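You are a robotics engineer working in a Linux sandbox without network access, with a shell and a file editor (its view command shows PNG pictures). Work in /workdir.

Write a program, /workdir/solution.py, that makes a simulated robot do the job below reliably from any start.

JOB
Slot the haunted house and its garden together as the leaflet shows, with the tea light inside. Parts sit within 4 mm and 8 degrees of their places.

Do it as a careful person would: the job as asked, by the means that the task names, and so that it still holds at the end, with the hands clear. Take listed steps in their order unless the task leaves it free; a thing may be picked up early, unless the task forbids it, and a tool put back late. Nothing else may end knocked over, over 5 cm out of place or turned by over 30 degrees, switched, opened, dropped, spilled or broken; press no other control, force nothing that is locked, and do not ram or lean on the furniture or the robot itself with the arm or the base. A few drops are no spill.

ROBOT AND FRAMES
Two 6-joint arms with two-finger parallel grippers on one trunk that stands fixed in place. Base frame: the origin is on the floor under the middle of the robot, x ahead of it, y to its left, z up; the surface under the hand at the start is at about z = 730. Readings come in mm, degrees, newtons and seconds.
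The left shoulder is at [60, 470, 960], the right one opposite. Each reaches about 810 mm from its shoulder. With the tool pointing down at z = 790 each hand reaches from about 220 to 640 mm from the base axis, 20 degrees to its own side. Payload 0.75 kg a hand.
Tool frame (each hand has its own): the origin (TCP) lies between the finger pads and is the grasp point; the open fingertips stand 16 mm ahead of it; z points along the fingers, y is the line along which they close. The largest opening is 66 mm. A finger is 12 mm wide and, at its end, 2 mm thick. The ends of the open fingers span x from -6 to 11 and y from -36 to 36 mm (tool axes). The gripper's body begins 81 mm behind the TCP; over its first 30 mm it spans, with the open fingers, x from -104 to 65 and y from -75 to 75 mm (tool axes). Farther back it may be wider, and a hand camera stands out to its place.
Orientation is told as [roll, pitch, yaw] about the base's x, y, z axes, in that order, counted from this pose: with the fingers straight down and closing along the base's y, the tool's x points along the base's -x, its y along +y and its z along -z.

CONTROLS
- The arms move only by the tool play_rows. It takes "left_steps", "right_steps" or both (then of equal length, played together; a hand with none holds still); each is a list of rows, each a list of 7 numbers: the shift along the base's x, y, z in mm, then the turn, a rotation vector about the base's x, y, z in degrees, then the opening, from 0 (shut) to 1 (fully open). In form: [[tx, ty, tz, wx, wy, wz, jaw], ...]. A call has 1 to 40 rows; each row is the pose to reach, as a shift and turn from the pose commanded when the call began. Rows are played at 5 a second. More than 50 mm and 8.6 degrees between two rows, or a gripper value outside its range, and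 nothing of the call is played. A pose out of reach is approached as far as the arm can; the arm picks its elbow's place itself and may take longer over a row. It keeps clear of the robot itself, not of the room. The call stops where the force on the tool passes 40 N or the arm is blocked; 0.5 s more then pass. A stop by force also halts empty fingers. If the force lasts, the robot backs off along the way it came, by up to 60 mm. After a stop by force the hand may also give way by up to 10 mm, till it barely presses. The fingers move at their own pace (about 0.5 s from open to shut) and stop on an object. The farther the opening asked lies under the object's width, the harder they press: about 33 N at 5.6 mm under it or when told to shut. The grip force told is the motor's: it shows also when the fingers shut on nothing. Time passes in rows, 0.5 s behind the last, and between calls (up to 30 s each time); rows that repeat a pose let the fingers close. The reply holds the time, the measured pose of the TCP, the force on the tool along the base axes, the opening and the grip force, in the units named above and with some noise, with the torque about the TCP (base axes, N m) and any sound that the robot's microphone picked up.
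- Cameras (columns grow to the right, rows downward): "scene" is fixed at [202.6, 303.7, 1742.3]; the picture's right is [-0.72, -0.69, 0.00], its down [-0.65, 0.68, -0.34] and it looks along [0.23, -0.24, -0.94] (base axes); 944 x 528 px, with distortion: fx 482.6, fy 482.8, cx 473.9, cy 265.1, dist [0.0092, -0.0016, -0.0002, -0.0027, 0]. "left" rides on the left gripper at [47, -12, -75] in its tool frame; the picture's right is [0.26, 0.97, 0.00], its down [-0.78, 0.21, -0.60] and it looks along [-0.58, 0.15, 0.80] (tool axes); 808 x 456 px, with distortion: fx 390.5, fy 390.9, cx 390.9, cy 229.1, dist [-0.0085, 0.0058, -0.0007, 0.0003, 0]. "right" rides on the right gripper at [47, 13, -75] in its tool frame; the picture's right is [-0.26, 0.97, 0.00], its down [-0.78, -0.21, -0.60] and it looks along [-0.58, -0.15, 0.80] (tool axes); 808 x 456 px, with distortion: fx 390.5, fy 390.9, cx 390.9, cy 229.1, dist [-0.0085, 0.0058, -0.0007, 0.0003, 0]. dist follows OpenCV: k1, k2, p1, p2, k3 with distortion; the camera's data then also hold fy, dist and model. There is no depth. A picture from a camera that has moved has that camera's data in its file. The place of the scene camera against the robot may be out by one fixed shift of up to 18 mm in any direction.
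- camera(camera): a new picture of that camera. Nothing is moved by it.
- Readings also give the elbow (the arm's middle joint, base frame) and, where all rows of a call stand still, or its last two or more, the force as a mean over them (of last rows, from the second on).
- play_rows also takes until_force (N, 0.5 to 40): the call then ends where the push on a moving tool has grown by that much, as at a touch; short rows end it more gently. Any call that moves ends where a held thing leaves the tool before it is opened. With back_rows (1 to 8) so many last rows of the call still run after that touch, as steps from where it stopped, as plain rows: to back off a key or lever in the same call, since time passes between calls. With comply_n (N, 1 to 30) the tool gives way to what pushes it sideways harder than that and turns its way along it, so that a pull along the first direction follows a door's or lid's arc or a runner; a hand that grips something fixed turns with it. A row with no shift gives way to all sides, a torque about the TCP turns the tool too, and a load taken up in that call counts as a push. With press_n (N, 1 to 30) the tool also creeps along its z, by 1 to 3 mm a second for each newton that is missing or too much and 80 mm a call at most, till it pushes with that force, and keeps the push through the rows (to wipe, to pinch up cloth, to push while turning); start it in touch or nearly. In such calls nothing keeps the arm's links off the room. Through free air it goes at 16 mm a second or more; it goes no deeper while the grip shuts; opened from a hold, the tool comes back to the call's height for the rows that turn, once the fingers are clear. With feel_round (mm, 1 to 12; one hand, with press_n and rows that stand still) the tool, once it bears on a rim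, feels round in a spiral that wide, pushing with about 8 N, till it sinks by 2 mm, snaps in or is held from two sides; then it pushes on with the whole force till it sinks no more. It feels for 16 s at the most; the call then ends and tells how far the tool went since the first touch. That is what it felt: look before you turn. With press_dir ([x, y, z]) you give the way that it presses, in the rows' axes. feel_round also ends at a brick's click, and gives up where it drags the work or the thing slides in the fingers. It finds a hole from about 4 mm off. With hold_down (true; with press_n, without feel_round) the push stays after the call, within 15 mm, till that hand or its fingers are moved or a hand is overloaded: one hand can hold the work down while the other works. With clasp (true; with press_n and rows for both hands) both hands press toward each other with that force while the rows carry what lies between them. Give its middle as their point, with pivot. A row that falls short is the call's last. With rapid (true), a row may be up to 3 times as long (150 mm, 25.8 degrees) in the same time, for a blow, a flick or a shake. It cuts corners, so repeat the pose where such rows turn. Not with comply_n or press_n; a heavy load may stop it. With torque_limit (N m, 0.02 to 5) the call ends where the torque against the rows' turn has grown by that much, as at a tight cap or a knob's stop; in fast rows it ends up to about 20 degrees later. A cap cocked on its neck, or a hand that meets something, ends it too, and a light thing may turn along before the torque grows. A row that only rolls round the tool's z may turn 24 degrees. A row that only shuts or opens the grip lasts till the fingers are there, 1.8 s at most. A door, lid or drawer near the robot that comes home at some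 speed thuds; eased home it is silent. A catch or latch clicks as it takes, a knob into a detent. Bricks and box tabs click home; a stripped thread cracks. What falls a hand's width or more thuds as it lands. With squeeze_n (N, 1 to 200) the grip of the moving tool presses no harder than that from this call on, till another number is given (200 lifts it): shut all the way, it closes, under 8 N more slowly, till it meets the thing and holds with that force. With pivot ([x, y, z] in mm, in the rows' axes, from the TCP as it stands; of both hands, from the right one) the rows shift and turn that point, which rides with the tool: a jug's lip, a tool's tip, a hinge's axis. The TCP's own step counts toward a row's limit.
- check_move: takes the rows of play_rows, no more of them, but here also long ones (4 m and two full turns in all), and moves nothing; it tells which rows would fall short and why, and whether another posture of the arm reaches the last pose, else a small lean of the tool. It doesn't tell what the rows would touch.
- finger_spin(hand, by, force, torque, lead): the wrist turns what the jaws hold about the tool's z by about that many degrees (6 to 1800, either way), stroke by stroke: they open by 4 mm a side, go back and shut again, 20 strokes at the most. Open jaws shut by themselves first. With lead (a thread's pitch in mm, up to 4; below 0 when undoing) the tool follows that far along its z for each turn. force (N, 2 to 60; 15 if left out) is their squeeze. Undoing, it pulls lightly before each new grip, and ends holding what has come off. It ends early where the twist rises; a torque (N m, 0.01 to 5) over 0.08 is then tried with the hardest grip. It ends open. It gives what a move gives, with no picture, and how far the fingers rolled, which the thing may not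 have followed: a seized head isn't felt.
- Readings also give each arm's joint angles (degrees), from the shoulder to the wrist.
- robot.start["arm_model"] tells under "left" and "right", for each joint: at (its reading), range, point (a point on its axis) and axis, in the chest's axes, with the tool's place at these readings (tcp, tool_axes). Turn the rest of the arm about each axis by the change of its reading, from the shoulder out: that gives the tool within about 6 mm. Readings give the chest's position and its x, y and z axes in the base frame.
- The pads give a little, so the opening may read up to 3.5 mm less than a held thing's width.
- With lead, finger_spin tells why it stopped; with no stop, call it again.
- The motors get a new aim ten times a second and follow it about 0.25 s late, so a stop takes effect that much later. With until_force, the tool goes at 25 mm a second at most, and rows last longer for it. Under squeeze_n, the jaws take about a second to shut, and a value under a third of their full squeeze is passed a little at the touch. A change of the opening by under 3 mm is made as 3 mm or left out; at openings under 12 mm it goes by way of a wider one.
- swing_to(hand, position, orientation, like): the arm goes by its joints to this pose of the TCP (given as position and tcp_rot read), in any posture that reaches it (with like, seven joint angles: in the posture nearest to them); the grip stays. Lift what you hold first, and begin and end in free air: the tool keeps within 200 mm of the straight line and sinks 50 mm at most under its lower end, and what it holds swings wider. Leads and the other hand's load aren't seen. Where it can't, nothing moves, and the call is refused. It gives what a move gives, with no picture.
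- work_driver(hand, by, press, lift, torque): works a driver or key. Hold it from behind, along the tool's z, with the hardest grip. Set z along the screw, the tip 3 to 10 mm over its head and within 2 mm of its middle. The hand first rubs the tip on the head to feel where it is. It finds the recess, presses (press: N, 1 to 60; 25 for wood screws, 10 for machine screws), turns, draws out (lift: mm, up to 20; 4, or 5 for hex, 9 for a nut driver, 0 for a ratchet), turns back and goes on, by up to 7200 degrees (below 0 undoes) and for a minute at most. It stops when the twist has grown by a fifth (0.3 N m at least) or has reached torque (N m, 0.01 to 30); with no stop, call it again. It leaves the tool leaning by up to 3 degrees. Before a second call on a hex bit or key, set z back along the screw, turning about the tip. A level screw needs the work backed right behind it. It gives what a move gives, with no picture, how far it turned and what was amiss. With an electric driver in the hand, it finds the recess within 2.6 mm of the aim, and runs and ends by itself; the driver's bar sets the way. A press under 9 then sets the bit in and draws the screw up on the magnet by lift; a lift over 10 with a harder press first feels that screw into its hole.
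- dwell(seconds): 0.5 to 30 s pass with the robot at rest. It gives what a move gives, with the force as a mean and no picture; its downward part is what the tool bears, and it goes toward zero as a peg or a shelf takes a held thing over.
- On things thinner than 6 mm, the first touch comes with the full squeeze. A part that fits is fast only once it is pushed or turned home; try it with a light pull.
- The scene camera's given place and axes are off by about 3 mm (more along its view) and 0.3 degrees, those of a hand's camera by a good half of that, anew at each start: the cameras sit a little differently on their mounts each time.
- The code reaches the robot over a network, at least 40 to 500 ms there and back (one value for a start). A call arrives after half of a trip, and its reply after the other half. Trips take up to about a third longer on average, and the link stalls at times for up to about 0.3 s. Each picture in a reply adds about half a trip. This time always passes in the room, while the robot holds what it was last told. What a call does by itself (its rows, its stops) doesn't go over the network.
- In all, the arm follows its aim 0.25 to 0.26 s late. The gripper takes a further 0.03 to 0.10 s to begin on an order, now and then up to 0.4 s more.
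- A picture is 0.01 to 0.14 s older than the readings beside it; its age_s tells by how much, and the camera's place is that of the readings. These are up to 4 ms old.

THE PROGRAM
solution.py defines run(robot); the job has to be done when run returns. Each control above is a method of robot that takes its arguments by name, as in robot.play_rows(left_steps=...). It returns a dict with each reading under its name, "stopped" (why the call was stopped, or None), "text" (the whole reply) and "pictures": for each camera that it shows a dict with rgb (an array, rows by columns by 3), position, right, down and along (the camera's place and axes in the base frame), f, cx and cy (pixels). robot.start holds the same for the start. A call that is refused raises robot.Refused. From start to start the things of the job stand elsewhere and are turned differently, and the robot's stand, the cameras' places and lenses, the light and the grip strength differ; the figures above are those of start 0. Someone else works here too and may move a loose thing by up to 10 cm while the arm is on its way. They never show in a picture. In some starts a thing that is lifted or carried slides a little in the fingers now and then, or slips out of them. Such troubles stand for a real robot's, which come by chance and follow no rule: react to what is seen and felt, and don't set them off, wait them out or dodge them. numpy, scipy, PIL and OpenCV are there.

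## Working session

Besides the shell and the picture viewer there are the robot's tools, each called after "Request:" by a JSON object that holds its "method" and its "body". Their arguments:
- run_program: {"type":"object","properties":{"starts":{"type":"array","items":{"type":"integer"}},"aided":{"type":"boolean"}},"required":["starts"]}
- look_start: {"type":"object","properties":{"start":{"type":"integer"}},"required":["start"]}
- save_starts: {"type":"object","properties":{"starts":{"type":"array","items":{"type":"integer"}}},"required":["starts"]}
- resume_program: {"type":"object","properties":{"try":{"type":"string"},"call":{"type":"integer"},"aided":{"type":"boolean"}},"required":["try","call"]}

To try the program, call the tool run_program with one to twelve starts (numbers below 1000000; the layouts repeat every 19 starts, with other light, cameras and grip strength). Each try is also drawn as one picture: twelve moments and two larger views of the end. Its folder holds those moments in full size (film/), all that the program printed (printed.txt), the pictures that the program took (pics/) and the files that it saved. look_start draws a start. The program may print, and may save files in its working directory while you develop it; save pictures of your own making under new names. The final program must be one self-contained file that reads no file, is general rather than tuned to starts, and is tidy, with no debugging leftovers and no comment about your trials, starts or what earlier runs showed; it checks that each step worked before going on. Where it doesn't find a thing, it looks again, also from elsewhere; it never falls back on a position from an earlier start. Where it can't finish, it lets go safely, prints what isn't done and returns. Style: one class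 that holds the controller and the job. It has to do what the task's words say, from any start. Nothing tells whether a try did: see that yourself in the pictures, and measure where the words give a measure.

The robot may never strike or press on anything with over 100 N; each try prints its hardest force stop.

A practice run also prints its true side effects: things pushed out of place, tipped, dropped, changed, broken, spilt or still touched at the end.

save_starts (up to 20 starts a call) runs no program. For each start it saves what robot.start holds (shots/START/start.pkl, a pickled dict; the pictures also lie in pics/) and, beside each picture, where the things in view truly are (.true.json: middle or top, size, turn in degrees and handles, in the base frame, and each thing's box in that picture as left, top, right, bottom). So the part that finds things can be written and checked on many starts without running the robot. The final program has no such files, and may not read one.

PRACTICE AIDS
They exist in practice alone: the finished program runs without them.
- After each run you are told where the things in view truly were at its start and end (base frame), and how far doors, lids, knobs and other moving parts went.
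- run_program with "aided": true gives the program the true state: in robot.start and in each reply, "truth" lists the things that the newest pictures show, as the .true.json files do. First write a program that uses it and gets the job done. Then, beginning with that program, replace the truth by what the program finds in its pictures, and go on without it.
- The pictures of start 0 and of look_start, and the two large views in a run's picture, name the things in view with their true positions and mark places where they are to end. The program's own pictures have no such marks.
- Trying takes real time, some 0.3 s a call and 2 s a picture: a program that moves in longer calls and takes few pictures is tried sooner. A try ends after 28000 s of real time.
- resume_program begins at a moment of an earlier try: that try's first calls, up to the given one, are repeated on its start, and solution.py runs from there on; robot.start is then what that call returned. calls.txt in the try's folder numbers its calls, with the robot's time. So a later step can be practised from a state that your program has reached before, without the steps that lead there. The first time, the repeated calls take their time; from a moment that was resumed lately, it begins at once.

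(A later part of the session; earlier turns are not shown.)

```bash
cd /workdir; cat src/c_shapes.py
```

```text
# -------------------------------------------------------------------- shapes

ANY = (np.nan,) * 3
GREEN, EARTH, STONE = (120, 161, 114), (150, 112, 78), (200, 185, 164)
RIM, SLOT, WOOD, GRAIN = (215, 205, 180), (50, 42, 34), (186, 145, 104), (145, 110, 80)
PURPLE, YELLOW, INK, WHITE = (135, 96, 140), (217, 162, 55), (54, 45, 42), (215, 197, 178)
GREY, ASH, ORANGE, VIOLET = (130, 120, 116), (135, 125, 120), (200, 90, 40), (90, 55, 90)
BLACK, BROWN, SLATE, BRICK = (52, 43, 38), (112, 71, 42), (60, 52, 60), (138, 70, 57)
BOARD = (175, 155, 135)
CARD, TAB, SLAB = 3.0, 9.0, 12.0


def sides_of(corners):
    return zip(corners, np.roll(corners, -1, axis=0))


def normal_of(corners):
    return unit(np.cross(corners, np.roll(corners, -1, axis=0)).sum(0))


def rectangle(u, v, half_u, half_v):
    return [(u + a * half_u, v + b * half_v) for a, b in ((-1, -1), (1, -1), (1, 1), (-1, 1))]


def arc(u, v, radius_u, radius_v, first, last, count):
    angles = np.radians(np.linspace(first, last, count))
    return list(zip(u + radius_u * np.cos(angles), v + radius_v * np.sin(angles)))


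def oval(u, v, radius_u, radius_v, count=20):
    swell = 1 + (np.pi / count) ** 2 / 3
    return arc(u, v, radius_u * swell, radius_v * swell, 0, 360 - 360 / count, count)


def flipped(outline):
    return [(-u, v) for u, v in outline[::-1]]


def mirrored(half):
    """A whole outline from its right half, which runs upward."""
    return half + [point for point in flipped(half) if abs(point[0]) > 1e-6]


def level(outline, z):
    return np.array([(u, v, z) for u, v in outline])


def prism(outline, low, high, colour, rim_colour):
    """Faces as (corners, colour); corners run anticlockwise as seen from outside."""
    walls = [(np.array([(*a, low), (*b, low), (*b, high), (*a, high)]), rim_colour)
             for a, b in sides_of(outline)]
    return [(level(outline, high), colour), (level(outline[::-1], low), colour)] + walls


def spaced(a, b, pitch):
    count = max(1, round(length(b - a) / pitch))
    return a + np.outer((np.arange(count) + 0.5) / count, b - a)


def face_points(corners, pitch):
    """Points along the rim of a face and over its inside."""
    normal, along = normal_of(corners), unit(corners[1] - corners[0])
    plane = from_axes(along, np.cross(normal, along), normal, corners[0])
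    flat = carry(inverse(plane), corners)[:, :2].astype(np.float32)
    grid = itertools.product(*(np.arange(a, b, pitch) for a, b in zip(flat.min(0), flat.max(0))))
    inside = [(u, v, 0) for u, v in grid if cv2.pointPolygonTest(flat, (u, v), True) > pitch / 2]
    rim = [spaced(a, b, pitch) for a, b in sides_of(corners)]
    return np.vstack([corners, *rim, carry(plane, np.reshape(inside, (-1, 3)))])


def thinned(points, pitch):
    return points[np.unique(np.round(points / pitch), axis=0, return_index=True)[1]]


def hull_planes(corners):
    return np.unique(ConvexHull(corners).equations.round(5), axis=0)


def extent(points):
    middle = (points.min(0) + points.max(0)) / 2
    return dict(middle=middle, radius=length(points - middle).max())


def bunched(cloud, padding):
    """Points in compact bunches of equal size, so that far ones can be passed over."""
    depth = max(0, int(np.log2(len(cloud) / 20)))
    size = -(-len(cloud) // 2 ** depth)
    bunches = np.resize(np.c_[cloud, padding + 0 * cloud[:, 0]], (1, size * 2 ** depth, 4))
    for _ in range(depth):
        longest = np.ptp(bunches[..., :3], axis=1).argmax(1)
        order = bunches[np.arange(len(bunches)), :, longest].argsort(1)
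        bunches = np.take_along_axis(bunches, order[..., None], 1).reshape(2 * len(bunches), -1, 4)
    points, paddings = bunches[..., :3], bunches[..., 3]
    centres = points.mean(1)
    return dict(cloud=cloud, bunches=points, paddings=paddings, centres=centres,
                reaches=(length(points - centres[:, None]) + paddings).max(1))


def shape(faces, prints=(), blocks=(), sheet=None):
    """The model of a thing: its edges with the colours on both sides, and its bulk.

    A print is (corners, colour, colour around it). Blocks are the convex pieces
    that hide what lies behind them; a card has a sheet in their stead.
    """
    def beside(a, b, corners, colour):
        normal = normal_of(corners)
        return np.r_[normal, colour, np.abs((corners - a) @ np.cross(normal, unit(b - a))).max()]

    lines = [(a, b, beside(a, b, corners, colour), beside(a, b, corners, ground))
             for corners, colour, ground in prints for a, b in sides_of(corners)]
    rims = {tuple(np.r_[a, b].round(2)): beside(a, b, corners, colour)
            for corners, colour in faces for a, b in sides_of(corners)}
    for ends, left in rims.items():
        back = ends[3:] + ends[:3]
        if back not in rims or ends < back:
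            right = rims.get(back, np.r_[left[:3], ANY, 99])
            lines.append((np.array(ends[:3]), np.array(ends[3:]), left, right))
    rows = np.array([np.r_[point, unit(b - a), left, right]
                     for a, b, left, right in lines for point in spaced(a, b, 2.5)])
    both = rows[:, 6:].reshape(-1, 2, 7)
    cloud = thinned(np.vstack([face_points(corners, 8.0) for corners, _ in faces]), 3.0)
    return Record(points=rows[:, :3], along=rows[:, 3:6], normals=both[..., :3],
                  colours=both[..., 3:6], breadths=both[..., 6], sheet=sheet,
                  blocks=[hull_planes(block) for block in blocks],
                  **extent(rows[:, :3]), **bunched(cloud, 1.5))


def corners_of(faces):
    return np.vstack([corners for corners, _ in faces])


def on_sheet(sheet, u, v):
    """How far points of a card's plane lie inside its outline; below zero outside."""
    place = np.nan_to_num([v, u]) * 2 + 250
    within = np.clip(place, 0, 499)
    return sheet[tuple(within.astype(int))] - np.abs(place - within).max(0) / 2


def card(half, colour, prints=(), holes=()):
    """A card printed alike on both faces: x across, y through, z up from its seat."""
    outline, upright = mirrored(half), turn(X, 90)
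    filled = np.zeros((500, 500), np.uint8)
    for value, polygon in [(1, outline)] + [(0, hole) for hole in holes]:
        cv2.fillPoly(filled, [np.round(np.array(polygon) * 2 + 249.5).astype(int)], value)
    inside, outside = (cv2.distanceTransform(m, cv2.DIST_L2, 5) for m in (filled, 1 - filled))
    faces = [(carry(upright, corners), paint)
             for corners, paint in prism(outline, -CARD / 2, CARD / 2, colour, BOARD)]
    marks = [(carry(turn(Z, back) @ upright, level(polygon, CARD / 2)), paint, ground)
             for polygon, paint, ground in prints for back in (0, 180)]
    return Record(**vars(shape(faces, marks, sheet=(inside - outside) / 2)), colour=colour)


def pair(polygon, colour, ground):
    return [(polygon, colour, ground), (flipped(polygon), colour, ground)]


def tab(half_width, middle=0.0):
    right = [(half_width - 1.5, -TAB), (half_width, 1.5 - TAB), (half_width, 0)]
    return [(middle + u, v) for u, v in (flipped(right) + right if middle else right)]


def gable_wall(opening, frame_around, windows):
    half = tab(9, 24) + [(54, 0), (54, 46), (45.8, 46), (43.8, 44), (43.8, 30), (40.2, 30),
                         (40.2, 70), (0, 115)]
    prints = [(oval(0, 82, 9.6, 9.6), YELLOW, ANY), (opening, ANY, INK),
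              (frame_around, INK, PURPLE)]
    return card(half, PURPLE, prints + windows, [opening])


def slit(depth):
    return [(0, depth), (1.8, depth), (1.8, 2), (3.8, 0)]


def cards():
    picket = [(8.6, 24), (0, 33)]
    gaps = [mark for u in (8.6, 25.8) for v, half in ((2.4, 2.3), (12.35, 3.35))
            for mark in pair(rectangle(u, v, 2.2, half), INK, WHITE)]
    boughs = [(19.5, 0), (10.5, 10.3), (9.7, 38), (26, 44.5), (38, 61), (20, 54), (30.5, 72),
              (31.5, 91), (13, 66), (14.7, 86), (8, 102)]
    grin = [(0, 6.4), (7.2, 7.4), (13.2, 14.3), (7, 11.9), (5, 13.8), (2.7, 11.3)]
    return {
        "door wall": gable_wall(mirrored([(10, 0), (10, 26), (0, 36)]),
                                mirrored([(12.4, 0), (12.4, 27), (0, 39.3)]),
                                pair(rectangle(24, 50, 7, 9), YELLOW, ANY)),
        "window wall": gable_wall(rectangle(0, 34, 13, 13), rectangle(0, 34, 15.5, 15.5), []),
        "side wall": card([(30.2, 0), (32.2, 2), (32.2, 30), (35.8, 30), (35.8, 2), (37.8, 0),
                           (47, 0), (47, 63)], PURPLE,
                          pair(rectangle(14, 36, 7.2, 10.3), YELLOW, ANY)),
        "bat": card(tab(5.5) + [(8.5, 0), (6, 10), (14, 14), (21, 11), (28.7, 15.8), (24, 30),
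                              (7, 22), (5, 33), (0, 28)], VIOLET),
        "black tree": card(tab(14) + boughs + [(u, 102 - v) for u, v in slit(54)[::-1]], BLACK),
        "brown tree": card(slit(48) + boughs, BROWN),
        "gravestone": card(tab(10) + [(16, 0)] + arc(0, 27, 16, 16, 0, 90, 7), GREY,
                           [(rectangle(0, v, half, 0.7), INK, GREY)
                            for v, half in ((11.3, 10), (15.7, 8), (20.1, 10))]),
        "pumpkin": card(tab(7) + arc(0, 15, 23, 18.4, -54, 82, 11) + [(2.5, 41)], ORANGE,
                        pair([(2.7, 19), (12, 19), (7.5, 25.8)], INK, ORANGE)
                        + [(mirrored(grin), INK, ORANGE)]),
        "ghost": card(tab(12.5) + [(19, 0), (15, 25), (22, 34.3), (14, 35.3)]
                      + arc(0, 44, 14, 14, 0, 90, 7), WHITE,
                      pair(oval(5, 46.2, 2.35, 3.45, 10), INK, WHITE)
                      + [(oval(0, 36.3, 2.9, 4, 10), INK, WHITE)]),
        "fence": card(tab(25) + [(43, 0)] + [(u + step, v) for step in (34.4, 17.2, 0)
                                             for u, v in picket], WHITE, gaps),
    }


def slab(half_u, half_v, colour, rim_colour, prints=()):
    faces = prism(rectangle(0, 0, half_u, half_v), -SLAB, 0, colour, rim_colour)
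    return shape(faces, prints, [corners_of(faces)])


def garden():
    """The base: x along it, y from its fences to its house, z up from its top."""
    slots = [(u, v, 9.5) for u in (-39, 9) for v in (4, 72)] + [
        (98, 52, 14.5), (-118, -38, 13), (-62, -38, 7.5), (56, -38, 10.5), (116, -38, 10.5),
        (-95, -82, 25.5), (84, -82, 25.5)]
    prints = [(rectangle(-15, 38, 42, 34), EARTH, GREEN), (oval(-15, 38, 18.8, 18.8), ANY, EARTH),
              (rectangle(-116, 50, 20.25, 20.25), RIM, GREEN),
              (rectangle(-116, 50, 18.5, 18.5), (80, 68, 55), RIM)]
    for u, v, half in slots:
        prints += [(rectangle(u, v, half, 1.8), SLOT, RIM),
                   (rectangle(u, v, half + 1.7, 3.55), RIM, GREEN)]
    prints += [(oval(-19 + 8 * (k % 2), -10 - 16 * k, 15, 6.5), STONE, GREEN) for k in range(6)]
    return slab(150, 100, GREEN, ANY, [(level(p, 0), a, b) for p, a, b in prints])


def tea_light():
    body = prism(oval(0, 0, 18, 18, 24), 0, 16.5, WHITE, ANY)
    flame = prism(oval(0, 0, 3.5, 3.5, 6), 16.5, 35, ANY, ANY)
    return shape(body + flame, blocks=[corners_of(body), corners_of(flame)])


def roof():
    """x across the ridge, z up from the eaves."""
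    section = [(51.9, 0), (54.1, 2.3), (0, 64.3), (0, 59.5)]
    panel = [(carry(turn(X, 90), corners), colour)
             for corners, colour in prism(section, -47.8, 47.8, BOARD, SLATE)]
    del panel[4]
    other = [(carry(turn(Z, 180), corners), colour) for corners, colour in panel]
    chimney = prism(rectangle(0, 0, 10, 10), 53, 84.4, BRICK, BRICK)
    return shape(panel + other + chimney, [(level(rectangle(0, 0, 6, 1.8), 84.4), SLOT, BRICK)],
                 [corners_of(piece) for piece in (panel, other, chimney)])


def tower():
    faces = prism(rectangle(0, 0, 18, 18), 0, 114, WHITE, ASH)
    faces[1] = faces[1][0], ANY
    windows = [(carry(turn(Z, yaw) @ turn(X, 90), level(pane, 18)), YELLOW, ANY)
               for pane in (rectangle(0, 47.2, 4, 6.9), rectangle(0, 87.7, 4.9, 9))
               for yaw in range(0, 360, 90)]
    socket = level(rectangle(0, 0, 15, 15), 114), ANY, WHITE
    return shape(faces, windows + [socket], [corners_of(faces)])


def cap():
    """z up from its seat on the tower."""
    plate = prism(rectangle(0, 0, 21.6, 21.6), 0, 13, SLATE, SLATE)
    spire = [(np.array([a, b, (0, 0, 64)]), ORANGE)
             for a, b in sides_of(level(rectangle(0, 0, 19.8, 19.8), 13))]
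    plug = prism(rectangle(0, 0, 14.5, 14.5), -9, 0, ANY, ANY)
    return shape(plate + spire + plug, blocks=[corners_of(piece) for piece in (plate, spire, plug)])


def leaflet():
    """It leans back along x from its lower edge."""
    page = carry(turn(Y, 30), [(0, 210, 0), (0, -210, 0), (0, -210, 297), (0, 210, 297)])
    return shape([(page, WHITE)], blocks=[np.vstack([page, page * (1, 1, 0)])])


def box(low, high):
    return np.array(list(itertools.product(*zip(low, high))), float)


def bulk(blocks, pitches):
    """The model of a piece of the robot: convex blocks, and padded points all over them."""
    clouds = [thinned(np.vstack([face_points(block[corners], pitch)
                                 for corners in ConvexHull(block).simplices]), pitch)
              for block, pitch in zip(blocks, pitches)]
    cloud = np.vstack(clouds)
    padding = np.repeat(0.25 * np.array(pitches), [len(points) for points in clouds])
    return Record(blocks=[hull_planes(block) for block in blocks], sheet=None,
                  **extent(cloud), **bunched(cloud, padding))


@functools.cache
def gripper(opening):
    sections = [(16, -4, 9, 2), (0, -8, 12, 8), (-22, -18, 19, 17), (-36, -25, 25, 22),
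                (-50, -30, 28, 24), (-78, -25, 22, 26)]
    finger = np.array([(x, opening / 2 + y, z) for z, low, high, thick in sections
                       for x in (low, high) for y in (0, thick)])
    fingers = [piece * (1, sign, 1) for piece in (finger[:8], finger[4:]) for sign in (1, -1)]
    rail, camera = box((-25, -76, -102), (21, 76, -78)), box((35, -24, -96), (65, 24, -70))
    bracket = [box((-126, -23, -150), (-80, 23, -100)), box((-80, -16, -150), (-30, 16, -115))]
    wrist = [box((-32, -26, -150), (32, 26, -100)), box((-32, -36, -232), (32, 36, -150))]
    return bulk([*fingers, rail, camera, *bracket, *wrist], (3, 3, 4, 4, 5, 8, 10, 12, 12, 16))


FOREARM_BULK = bulk([box((-38, -42, -40), (38, 42, FOREARM))], (25,))
```

```bash
cd /workdir; cat src/f_job.py
```

```text
# ------------------------------------------------------------------- the job

TABLE_HEIGHT, MAT = 730.0, 9.0
BACKED_OFF, PADS = shift(-36 * Z), shift((2.5, 0, 8))
NUDGE, DETOUR = 42.0, 6.0
# How far a frame may be out before a fit: along its three axes, then about them.
BOARD_PLAY = np.array([4, 4, 3, 0.7, 0.7, 2])
LOOSE_PLAY = np.array([6, 6, 6, 1.5, 1.5, 6])
FALLEN_PLAY = np.array([6, 6, 6, 8, 8, 8])
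SLOTTED_PLAY = np.array([1.5, 1.5, 1, 2, 0.7, 1])
GRIP_PLAY = np.array([4, 1, 4, 0.7, 5, 0.7])
GIVEN_PLAY = np.array([2, 2, 2, 0.5, 0.5, 0.5])
OWN_VIEW_PLAY = np.array([0.5, 0.5, 0.5, 0.15, 0.15, 0.15])
OTHER_VIEW_PLAY = np.array([3, 3, 3, 0.7, 0.7, 0.7])
# Joint offsets, joint flex per N m, and the camera's seat on its mount.
CALIBRATION_PLAY = np.array([0.7, 1.2, 1.2, 1.5, 1.5, 3, 0.01, 0.15, 0.3, 0.7, 0.7, 0.01,
                             1.2, 1.2, 1.2, 0.15, 0.15, 0.15])


def loosen(thing):
    """Lets a thing stand by itself, where it is."""
    attach(thing, None)
    thing.play = BOARD_PLAY if thing.name in BOARDS else FALLEN_PLAY if is_card(thing) else LOOSE_PLAY


class HouseBuilder:
    """The controller of both arms, and the job. A step that goes wrong raises RuntimeError."""

    def __init__(self, robot):
        self.robot, self.random, self.kinds = robot, np.random.default_rng(0), kinds()
        self.arms = [self.make_arm(side) for side in MIRROR]
        self.arms[0].other, self.arms[1].other = self.arms[::-1]
        self.note(robot.start)
        self.things, self.set_parts = [], {}
        self.base, self.floor, self.mat = self.new_thing("base"), floor_at(TABLE_HEIGHT + 150), None

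    def make_arm(self, side):
        picture, hand = self.robot.start["pictures"][side], frame(side + " hand")
        mount = inverse(read_pose(self.robot.start, side)) @ picture_pose(picture)
        blank = make_view(picture, mount, 1, [])
        return Record(hand=hand, side=side, grip=frame("grip", hand, PADS), held=None, command=None,
                      style=None,
                      opening=FULL_OPENING, read_mount=mount, mount=mount, gain=np.ones(3),
                      lens=blank.lens, size=blank.size, calibration=np.zeros(18),
                      lag=np.zeros((2, 6)))

    # ---- moving

    def locate(self, arm, read):
        arm.read = joints_for(arm.side, read)
        arm.joints = arm.read + joint_errors(arm.side, arm.calibration, arm.read)
        arm.hand.local = tool_pose(arm.side, arm.joints)

    def note(self, reply):
        for arm in self.arms:
            self.locate(arm, read_pose(reply, arm.side))
            arm.width, arm.angles = reply[arm.side + "_grip_width"], reply[arm.side + "_joint angles"]

    def lag_of(self, arm, joints, ways):
        return joint_lag(arm.side, joints, ways) + arm.lag[0] + ways * arm.lag[1]

    def take_command(self, arm):
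        """Commands the pose that the arm rests in, so that rows have a known origin."""
        arm.command = tool_pose(arm.side, arm.read - self.lag_of(arm, arm.read, 0))
        angles = Rotation.from_matrix((arm.command @ TOOL_DOWN)[:3, :3]).as_euler("xyz", degrees=True)
        try:
            self.note(self.robot.swing_to(hand=arm.side, position=arm.command[:3, 3].tolist(),
                                          orientation=angles.tolist(), like=list(arm.angles)))
        except self.robot.Refused:
            pass

    def send(self, arm, poses, **options):
        """Plays commanded poses as rows, in as many calls as they need."""
        queue = []
        for start, end in zip([arm.command, *poses], poses):
            size = step_of(inverse(start) @ end)
            count = 1 + int(max(length(size[:3]) / 45, length(size[3:]) / 7))
            queue += list(between(start, end, np.arange(1, count + 1) / count))
        while queue:
            batch = np.array(queue[:40])
            spins = step_of(batch @ inverse(arm.command))[:, 3:]
            count = np.argmax(np.r_[length(spins) > 120, True])
            rows = np.c_[batch[:, :3, 3] - arm.command[:3, 3], spins,
                         np.full(len(batch), arm.opening / FULL_OPENING)][:count]
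            reply = self.robot.play_rows(**{arm.side + "_steps": rows.round(4).tolist()}, **options)
            self.note(reply)
            arm.command, queue = batch[count - 1], queue[count:]
            short = [key for key in reply if "out of reach" in key]
            if reply["stopped"] or short:
                self.take_command(arm)
                raise RuntimeError(f"the {arm.side} arm stopped: {reply['stopped'] or reply[short[0]]}")

    def follow(self, arm, path, touching=False):
        """Moves along true joint angles, one set a row, leading each joint by its lag."""
        if np.isnan(path).any():
            raise RuntimeError(f"the {arm.side} arm doesn't reach that far")
        path, ways = np.vstack([arm.joints, path]), [np.zeros(6)]
        for change in np.diff(path, axis=0):
            ways.append(np.clip(ways[-1] + change / 0.04, -1, 1))
        ways[0] = 0.8 * ways[min(2, len(ways) - 1)]
        read = path - joint_errors(arm.side, arm.calibration, path)
        read = path - joint_errors(arm.side, arm.calibration, read)
        self.send(arm, tool_pose(arm.side, read - self.lag_of(arm, read, np.array(ways))))
        if not touching:
            miss = np.clip(arm.joints - path[-1], -0.5, 0.5) * (np.abs(ways[-1]) > 0.99)
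            arm.lag += 0.2 * np.array([miss, miss * ways[-1]])

    def trace(self, arm, poses, touching=False):
        self.follow(arm, joints_for(arm.side, np.asarray(poses)), touching)

    def glide(self, arm, pose, pitch=4.0, touching=False):
        """Moves the hand straight to a pose, so many mm a row."""
        size = step_of(inverse(world(arm.hand)) @ pose)
        count = 1 + int(max(length(size[:3]), 2 * length(size[3:])) / pitch)
        shares = np.r_[np.arange(0.5, count), count] / count
        self.trace(arm, between(world(arm.hand), pose, shares), touching)

    def set_opening(self, arm, opening):
        if opening != arm.opening:
            arm.opening = opening
            self.send(arm, [arm.command])

    # ---- finding a way

    def bodies(self, arm, joints=None):
        joints = arm.joints if joints is None else joints
        return [frame("gripper", None, tool_pose(arm.side, joints), shape=gripper(round(arm.width))),
                frame("forearm", None, joint_frames(arm.side, joints)[2], shape=FOREARM_BULK)]

    def obstacles(self, but):
        """All but one thing, and but what rides on it while it is carried."""
        load = but if but and self.holder_of(but) else None
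        return [self.floor, STAND] + [thing for thing in self.things
                                      if thing is not but and not rides_on(thing, load)]

    def in_hand(self, arm):
        return inverse(world(arm.hand)) @ world(arm.held)

    def clearance(self, arm, joints, obstacles, enough=ROOMY):
        hands = tool_pose(arm.side, joints)
        movers = [(gripper(round(arm.width)), hands),
                  (FOREARM_BULK, joint_frames(arm.side, joints)[2])]
        if arm.held:
            movers.append((arm.held.shape, hands @ self.in_hand(arm)))
        return np.min([gaps_between(model, poses, obstacles, enough) for model, poses in movers], axis=0)

    def rows_through(self, arm, corners):
        """Joint angles along straight lines between postures, eased at both ends."""
        fine = np.vstack([np.linspace(a, b, 25) for a, b in zip(corners, corners[1:])])
        hands = tool_pose(arm.side, fine)
        sizes = step_of(inverse(hands[:-1]) @ hands[1:])
        efforts = np.max([length(sizes[:, :3]) / 32, length(sizes[:, 3:]) / 6.5,
                          np.abs(np.diff(fine, axis=0)).max(1) / 8], axis=0)
        done = np.r_[0, np.cumsum(efforts + 1e-6)]
        paces = np.r_[0.2, 0.5, np.ones(int(done[-1])), 0.6, 0.3, 0.1]
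        marks = np.cumsum(paces) / paces.sum() * done[-1]
        return np.stack([np.interp(marks, done, angles) for angles in fine.T], axis=1)

    def slowed(self, arm, path, gaps):
        """The same path, with shorter rows where it passes close to things."""
        steps = length(np.diff(tool_pose(arm.side, path)[:, :3, 3], axis=0))
        counts = np.ceil(steps / (6 + 1.2 * np.clip(np.minimum(gaps[:-1], gaps[1:]), 0, None)))
        return np.vstack([path[0], *(np.linspace(a, b, int(count) + 1)[1:]
                                     for a, b, count in zip(path, path[1:], counts))])

    def find_path(self, arm, goal):
        """A free way to a posture: straight, or over poses above its two ends. None if none."""
        obstacles = self.obstacles(arm.held) + self.bodies(arm.other)
        ends = np.array([arm.joints, goal])
        hands, gaps = tool_pose(arm.side, ends), self.clearance(arm, ends, obstacles, 25)
        inward = unit((shoulder(arm.side) - hands[:, :3, 3]) * (1, 1, 0))
        best, best_slack, spread = None, -np.inf, self.random.uniform
        for attempt in range(60 if gaps[1] > 0 else 0):
            rises = spread(0, 220, (2, 1)) if attempt > 4 else 40 * attempt
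            offsets = rises * (Z + inward * spread(0, 0.2 + attempt / 25, (2, 1)))
            offsets += self.random.normal(0, attempt, (2, 3)) - hands[:, :3, 2] * (attempt % 3) * 30
            vias = joints_for(arm.side, shift(offsets) @ hands)
            path = self.rows_through(arm, [arm.joints, *vias[joint_room(vias) > -4], goal])
            away = length(tool_pose(arm.side, path)[:, None, :3, 3] - hands[:, :3, 3])
            found = self.clearance(arm, path, obstacles, 25)
            slack = (found - np.minimum(25, (gaps + 0.3 * away).min(1))).min()
            least = np.minimum(6, (gaps - 1.5 + 0.1 * away).min(1))
            if slack > best_slack and (found > least).all():
                best, best_slack = self.slowed(arm, path, found), slack
            if best_slack > -2 - attempt / 4:
                break
        return best

    def travel(self, arm, *goals):
        """Goes to the first of some postures that it has a free way to. An idle other arm steps
        aside where it must."""
        idle = not arm.other.held
        for goal in filter(lambda joints: joint_room(joints) > -4, goals):
            crowded = idle and self.clearance(arm, goal[None], self.bodies(arm.other))[0] < 45
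            path = None if crowded else self.find_path(arm, goal)
            if path is None and idle:
                self.park(arm.other)
                path, idle = self.find_path(arm, goal), False
            if path is not None:
                return self.follow(arm, path)
        raise RuntimeError(f"the {arm.side} arm finds no free way")

    def park(self, arm):
        pose = shift((330, -340 * MIRROR[arm.side], 1040)) @ TOOL_DOWN
        path = self.find_path(arm, joints_for(arm.side, pose))
        if path is not None:
            self.follow(arm, path)

    # ---- looking

    def look(self, arm):
        picture = self.robot.camera(camera=arm.side)["pictures"][arm.side]
        self.locate(arm, picture_pose(picture) @ inverse(arm.read_mount))
        view = make_view(picture, world(arm.hand) @ arm.mount, arm.gain,
                         self.bodies(arm) + self.bodies(arm.other))
        view.side = arm.side
        return view

    def viewpoints(self, arm, focus, near, far, count=30):
        """Free postures with the camera on a point, the handiest first."""
        tries, spread, found = 4000, self.random.uniform, []
        outward = heading(focus - shoulder(arm.side))
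        hands = (turn(Z, outward + spread(-80, 80, tries)) @ turn(Y, -spread(-20, 88, tries))
                 @ TOOL_DOWN @ turn(Z, spread(-180, 180, tries)))
        sights = (hands @ arm.mount)[:, :3, :3] @ unit((0, -0.15, 1))
        eyes = focus - sights * spread(near, far, (tries, 1))
        hands[:, :3, 3] = eyes - hands[:, :3, :3] @ arm.mount[:3, 3]
        joints = joints_for(arm.side, hands)
        costs = strain(joints) + np.abs(joints - arm.joints).max(1) / 60 + spread(0, 2, tries)
        for some in np.array_split(joints[np.argsort(costs)[:np.isfinite(costs).sum()]], 12):
            some = some[self.clearance(arm, some, self.obstacles(arm.held), 26) > 25]
            if arm.other.held:
                some = some[self.clearance(arm, some, self.bodies(arm.other), 41) > 40]
            found += list(some)
            if len(found) >= count:
                break
        if not found:
            raise RuntimeError(f"the {arm.side} camera gets no view")
        return np.array(found[:count])

    def idle_arm(self, point):
        """The empty hand that is nearest to a point."""
        arm = self.arms[int(point[1] < 0)]
        return arm.other if arm.held else arm

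    def holder_of(self, thing):
        return next((arm for arm in self.arms if arm.held is thing), None)

    def freedom(self, thing):
        return (thing.parent, GRIP_PLAY) if self.holder_of(thing) else (thing, thing.play)

    def aim_at(self, arm, thing, anchors=(), then=None):
        """Takes the camera to where it will place a thing best, by itself or against anchors."""
        def doubt(joints):
            view = self.foresee(arm, joints)
            free = [(thing, (3, 3, 3, 1, 3, 1))] + [(view, OTHER_VIEW_PLAY)] * bool(anchors)
            detour = sum(np.abs(joints - end).max() for end in (arm.joints, then) if end is not None)
            return foreseen_doubt(view, [thing, *anchors], self.things, free) + detour / 1200

        self.set_opening(arm, FULL_OPENING)
        focus = carry(world(thing), thing.shape.middle * (0.4 if anchors else 1))
        near = 110 + thing.shape.radius
        choices = self.viewpoints(arm, focus, near, near + (150 if arm.other.held else 100), 40)
        self.travel(arm, *sorted(choices, key=doubt)[:4])

    def measure(self, views, needed, around=(), search=16, free=None):
        """Fits things, with all on the same boards, to views; the first view sets the frame.
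        Unless the pictures agree with the fit, all stays as it was."""
        roots = [root_of(thing) for thing in (*needed, *around)]
        targets = sorted((thing for thing in self.things if any(rides_on(thing, root) for root in roots)),
                         key=lambda thing: id(root_of(thing)))
        free = (free or [self.freedom(thing) for thing in targets]) + [
            (view, OWN_VIEW_PLAY if view.side == views[0].side else OTHER_VIEW_PLAY) for view in views[1:]]
        before = [node.local for node, _ in free]
        result = fit(views, targets, self.things, free, search)
        good = all(count >= 20 and share > 0.45
                   for count, share in (agreement(result, thing) for thing in (*needed, None)))
        for (node, _), local in zip(free, before):
            if not good or not any(rides_on(thing, node) for thing in (*needed, *around)):
                node.local = local
        return result if good else None

    def recognise(self, thing, views, tiles, attitudes, key=None):
        """Puts a thing at its likeliest place in the views, and tells how well it fits there."""
        others, best = [other for other in self.things if not rides_on(other, thing)], (0, thing.local)
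        found = sorted((sighting for view in views
                        for sighting in sightings(view, thing, others, tiles, attitudes, key)[:3]),
                       key=lambda sighting: -sighting[0])
        twins = [carry(world(other), other.shape.middle) for other in others
                 if other.name == thing.name]
        for _, thing.local in found[:3]:
            result = fit(views, [thing], others + [thing], [(thing, thing.play)], 0, (7, 5, 3, 2))
            if all(length(carry(thing.local, thing.shape.middle) - twin) > 15 for twin in twins):
                best = max(best, (rating_of(result, thing), thing.local), key=lambda rated: rated[0])
        rating, thing.local = best
        return rating

    def yaws(self, thing, span, pose):
        """A pose turned about the upright, in steps fine enough for the thing to be recognised."""
        reach = length(carry(pose, thing.shape.cloud)[:, :2]).max()
        count = int(np.radians(span) * reach / (1.7 * max(3, thing.shape.radius / 25))) + 1
        return turn(Z, ((np.arange(count) + 0.5) / count - 0.5) * span) @ pose

    def bench_tiles(self, z):
        return grid(np.arange(220, 780, TILE), np.arange(-810, 811, TILE), [z])

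    def foresee(self, arm, joints):
        """The view that a posture would give, without its picture."""
        camera = tool_pose(arm.side, joints) @ arm.mount
        return frame("view", None, camera, lens=arm.lens, size=arm.size, screens=screens_for(
            camera, self.bodies(arm, joints) + self.bodies(arm.other)))

    def shown_in(self, view, spots):
        """Whether a view shows spots on the bench whole, with the room above them."""
        eye = world(view)[:3, 3]
        around = (spots + np.array([(30, 0, 0), (-30, 0, 0), (0, 30, 0), (0, -30, 0), (0, 0, 70)])[:, None])
        around = around.reshape(-1, 3)
        clear = in_frame(view, pixels(view, around)) & ~hidden_by_robot(view, around)
        aslant = length((spots - eye)[:, :2]) > 70
        return clear.reshape(5, -1).all(0) & aslant & (length(spots - eye) < 460)

    def survey_views(self, centre, reach=np.inf):
        """Pictures that cover the bench, from a centre outward."""
        unseen = grid(np.arange(270, 700, 42), np.arange(-660, 661, 44), [centre[2]])
        unseen = unseen[length(unseen - centre) < reach]
        while len(unseen):
            remoteness = length((unseen - centre) * (1, 0.7, 1))
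            spot, worth = unseen[remoteness.argmin()], np.exp((remoteness.min() - remoteness) / 150)
            arm, seen = self.idle_arm(spot), length(unseen - spot) < 1
            try:
                self.set_opening(arm, FULL_OPENING)
                self.travel(arm, max(self.viewpoints(arm, spot, 290, 390, 40), key=lambda joints:
                                     worth @ self.shown_in(self.foresee(arm, joints), unseen)))
                view = self.look(arm)
                seen |= self.shown_in(view, unseen)
                yield view
            except RuntimeError:
                seen = length(unseen - spot) < 60
            unseen = unseen[~seen]

    def views_round(self, focus):
        """Pictures of a point: from above, then from sides that are as unlike as can be."""
        arm, sights = self.idle_arm(focus), []
        self.set_opening(arm, FULL_OPENING)
        for _ in range(4):
            choices = self.viewpoints(arm, focus, 260, 330, 150)
            alongs = unit(focus - (tool_pose(arm.side, choices) @ arm.mount)[:, :3, 3])
            novelty = np.min([angle_between(alongs, sight) for sight in sights] or 0, axis=0)
            self.travel(arm, *choices[np.argsort(0.6 * angle_between(alongs, -Z) - novelty)[:5]])
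            sights.append(unit(focus - (world(arm.hand) @ arm.mount)[:3, 3]))
            yield self.look(arm)

    # ---- finding the base, and calibrating the arms on it

    def find_base(self):
        ground, self.base.play = TABLE_HEIGHT + MAT, 3 * BOARD_PLAY
        if not any(self.spot(self.base, view, self.base.kind.rests, ground)
                   for view in self.survey_views(np.array([470, 0, ground]))):
            raise RuntimeError("the base is nowhere to be seen")
        self.things.append(self.base)

    def sight_base(self, arm):
        """The base's pose in the camera, with its weights; None where it isn't seen well."""
        view, pose = self.look(arm), self.base.local
        attitudes = self.yaws(self.base, 16, turn(Z, heading(pose[:2, 0])))
        result = (self.recognise(self.base, [view], [pose[:3, 3]], attitudes) > 0.5
                  and self.measure([view], [self.base], search=0))
        seen, self.base.local = inverse(world(view)) @ self.base.local, pose
        if not result:
            return None
        lawn = carry(world(view) @ seen, grid(np.arange(-135, 140, 15), (-60, -15, 15, 90), [0]))
        lawn = pixels(view, lawn[~hidden_by_robot(view, lawn)])
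        colour = np.median(sample(view.rgb, lawn[in_frame(view, lawn)][None])[0], axis=0)
        doubt = inverse(result.information) + np.diag((0.3, 0.3, 0.3, 0.08, 0.08, 0.08)) ** 2
        return Record(arm=arm, read=arm.read, seen=seen, gain=arm.gain * colour / GREEN,
                      weights=np.linalg.cholesky(inverse(doubt)).T)

    def solve_calibration(self, sights):
        def base_at(values):
            return shift(values[36:39]) @ turn(Z, values[39])

        def misses(values):
            found = [values[:36] / np.tile(CALIBRATION_PLAY, 2),
                     [(values[38] - TABLE_HEIGHT - MAT - SLAB) / 3]]
            for arm, calibration in zip(self.arms, values[:36].reshape(2, 18)):
                own = [sight for sight in sights if sight.arm is arm]
                if own:
                    read, seen, weights = (np.array([getattr(sight, key) for sight in own])
                                           for key in ("read", "seen", "weights"))
                    cameras = (tool_pose(arm.side, read + joint_errors(arm.side, calibration, read))
                               @ arm.read_mount @ moved(calibration[12:]))
                    found.append((weights @ step_of(inverse(cameras @ seen) @ base_at(values))[..., None]).ravel())
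            return np.concatenate(found)

        start = np.r_[self.arms[0].calibration, self.arms[1].calibration,
                      self.base.local[:3, 3], heading(self.base.local[:2, 0])]
        values = least_squares(misses, start, loss="soft_l1", f_scale=2).x
        self.base.local = base_at(values)
        for arm, arm.calibration in zip(self.arms, values[:36].reshape(2, 18)):
            arm.mount = arm.read_mount @ moved(arm.calibration[12:])
            self.locate(arm, tool_pose(arm.side, arm.read))

    def calibrate(self):
        """Each camera looks at the base from postures as unlike as can be."""
        sights = []
        for arm in self.arms:
            tried, own = [], []
            while len(own) < 7:
                if len(tried) == 14:
                    raise RuntimeError(f"the {arm.side} camera doesn't see the base well")
                focus = carry(self.base.local, np.r_[self.random.uniform(-40, 40, 2), 0])
                choices = self.viewpoints(arm, focus, 200, 330, 80)
                choices = choices[(tool_pose(arm.side, choices) @ arm.mount)[:, 2, 2] < -0.6]
                novelty = np.min([length((choices - joints) * (2, 2, 2, 1, 1, 0.7))
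                                  for joints in tried or [arm.joints]], axis=0)
                self.travel(arm, *choices[np.argsort(-novelty if tried else novelty)[:5]])
                tried.append(arm.joints)
                sight = self.sight_base(arm)
                if sight:
                    own.append(sight)
                    arm.gain = np.median([sight.gain for sight in own], axis=0)
                    self.solve_calibration(sights + own)
            sights += own
            self.park(arm)
        self.base.play = BOARD_PLAY
        self.mat, self.base.home = self.base.local[2, 3] - SLAB, self.base.local

    # ---- finding the parts

    def racks(self):
        return [thing for thing in self.things if thing.name == "rack"]

    def missing(self):
        names = [task.name for task in LEAFLET] + ["rack", "rack", "leaflet"]
        for thing in self.things:
            if thing.name in names:
                names.remove(thing.name)
        return names

    def new_thing(self, name):
        kind, play = self.kinds[name], BOARD_PLAY if name in BOARDS else LOOSE_PLAY
        return frame(name, shape=kind.shape, kind=kind, play=play)

    def find_cards(self, rack, views):
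        """Takes the best fitting cards in a rack one by one, as the front ones hide others."""
        tiles = carry(rack.local, grid((-38, 38), (-76, 0, 76), [0]))
        while True:
            rated = []
            for name in dict.fromkeys(self.missing()):
                part = self.new_thing(name)
                if is_card(part):
                    part.play = SLOTTED_PLAY * (2, 2, 1, 1, 1, 1)
                    sunk = -10 - min(0, part.shape.cloud[:, 2].min() * 10 / TAB)
                    attitude = shift(sunk * Z) @ turn(Z, heading(rack.local[:2, 0]) + 90)
                    rated.append((self.recognise(part, views, tiles, [attitude]), part))
            count = len(self.things)
            for rating, part in sorted(rated, key=lambda pair: -pair[0]):
                spot = part.local[:3, 3]
                if rating > 0.55 and all(length((spot - world(other)[:3, 3])[:2]) > 35
                                         for other in self.things if other.parent is rack):
                    part.home, part.play = part.local, SLOTTED_PLAY
                    attach(part, rack)
                    self.things.append(part)
            if len(self.things) == count:
                return

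    def read_rack(self, rack):
        """Looks at the faces of a rack's cards from two sides."""
        arm, views = self.arms[int(rack.local[1, 3] < 0)], []
        front = rack.local[:3, 0] * -np.sign(rack.local[0, 0])
        for sideways in (-0.3, 0.3):
            wanted = -(front + Z + sideways * rack.local[:3, 1])
            focus = carry(rack.local, 25 * Z)
            choices = self.viewpoints(arm, focus, 240, 320, 80)
            cameras = tool_pose(arm.side, choices) @ arm.mount
            askew = angle_between(cameras[:, :3, 2], wanted) + 40 * (1 - np.abs(cameras[:, :3, 0] @ rack.local[:3, 1]))
            self.travel(arm, *choices[np.argsort(askew)[:5]])
            views.append(self.look(arm))
        attitudes = self.yaws(rack, 10, turn(Z, heading(rack.local[:2, 0])))
        if self.recognise(rack, views, [rack.local[:3, 3]], attitudes) > 0.4:
            self.find_cards(rack, views)
        if not any(thing.parent is rack for thing in self.things):
            self.things.remove(rack)
        return views

    def spot(self, thing, view, rests, ground):
        """Whether a view shows a thing in one of some rests, on a top of that height."""
        tiles, best = self.bench_tiles(ground), (0.52, None)
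        for pose, key in rests:
            span = 360 / len(thing.kind.turns) if pose[2, 2] > 0.99 else 360
            if thing.name == "leaflet":
                tiles, span = tiles[tiles[:, 0] > self.base.local[0, 3] + 100], 16
            rating = self.recognise(thing, [view], tiles, self.yaws(thing, span, pose), key)
            best = max(best, (rating, thing.local), key=lambda rated: rated[0])
        if best[1] is not None:
            thing.local = best[1]
        return best[1] is not None

    def board_under(self, thing):
        spot = np.r_[carry(world(thing), thing.shape.middle)[:2], self.mat + SLAB / 2]
        return next((board for board in [self.base] + self.racks()
                     if distance_to(board.shape, carry(inverse(board.local), spot[None])) < 0), None)

    def stands_free(self, thing):
        """Whether a thing lies clear of the boards, rather than in one of them."""
        boards = [other for other in self.things if other.name in ("base", "rack")]
        low = carry(thing.local, thing.shape.cloud)
        low = low[low[:, 2] < low[:, 2].min() + 2] * (1, 1, 0) + (self.mat + SLAB / 2) * Z
        return all((distance_to(board.shape, carry(inverse(board.local), low)) < -4).mean() < 0.3
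                   for board in boards)

    def survey(self):
        """Looks over the bench till every thing is found, and a second time if need be."""
        for again in (False, True):
            for first in self.survey_views(self.base.local[:3, 3] - SLAB * Z):
                views = [first]
                for view in views:
                    for thing in map(self.new_thing, reversed(self.missing())):
                        rests = thing.kind.rests + thing.kind.falls * again
                        if self.spot(thing, view, rests, self.mat - 3) and self.stands_free(thing):
                            thing.home = thing.local
                            self.things.append(thing)
                            views += self.read_rack(thing) if thing.name == "rack" else []
                if not any(self.kinds[name].rests or again for name in self.missing()):
                    break
            for rack in self.racks() * 2:
                if self.missing():
                    self.read_rack(rack)
            if not self.missing():
                self.floor = floor_at(self.mat)
                return
        raise RuntimeError("nowhere to be seen: " + ", ".join(self.missing()))
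```

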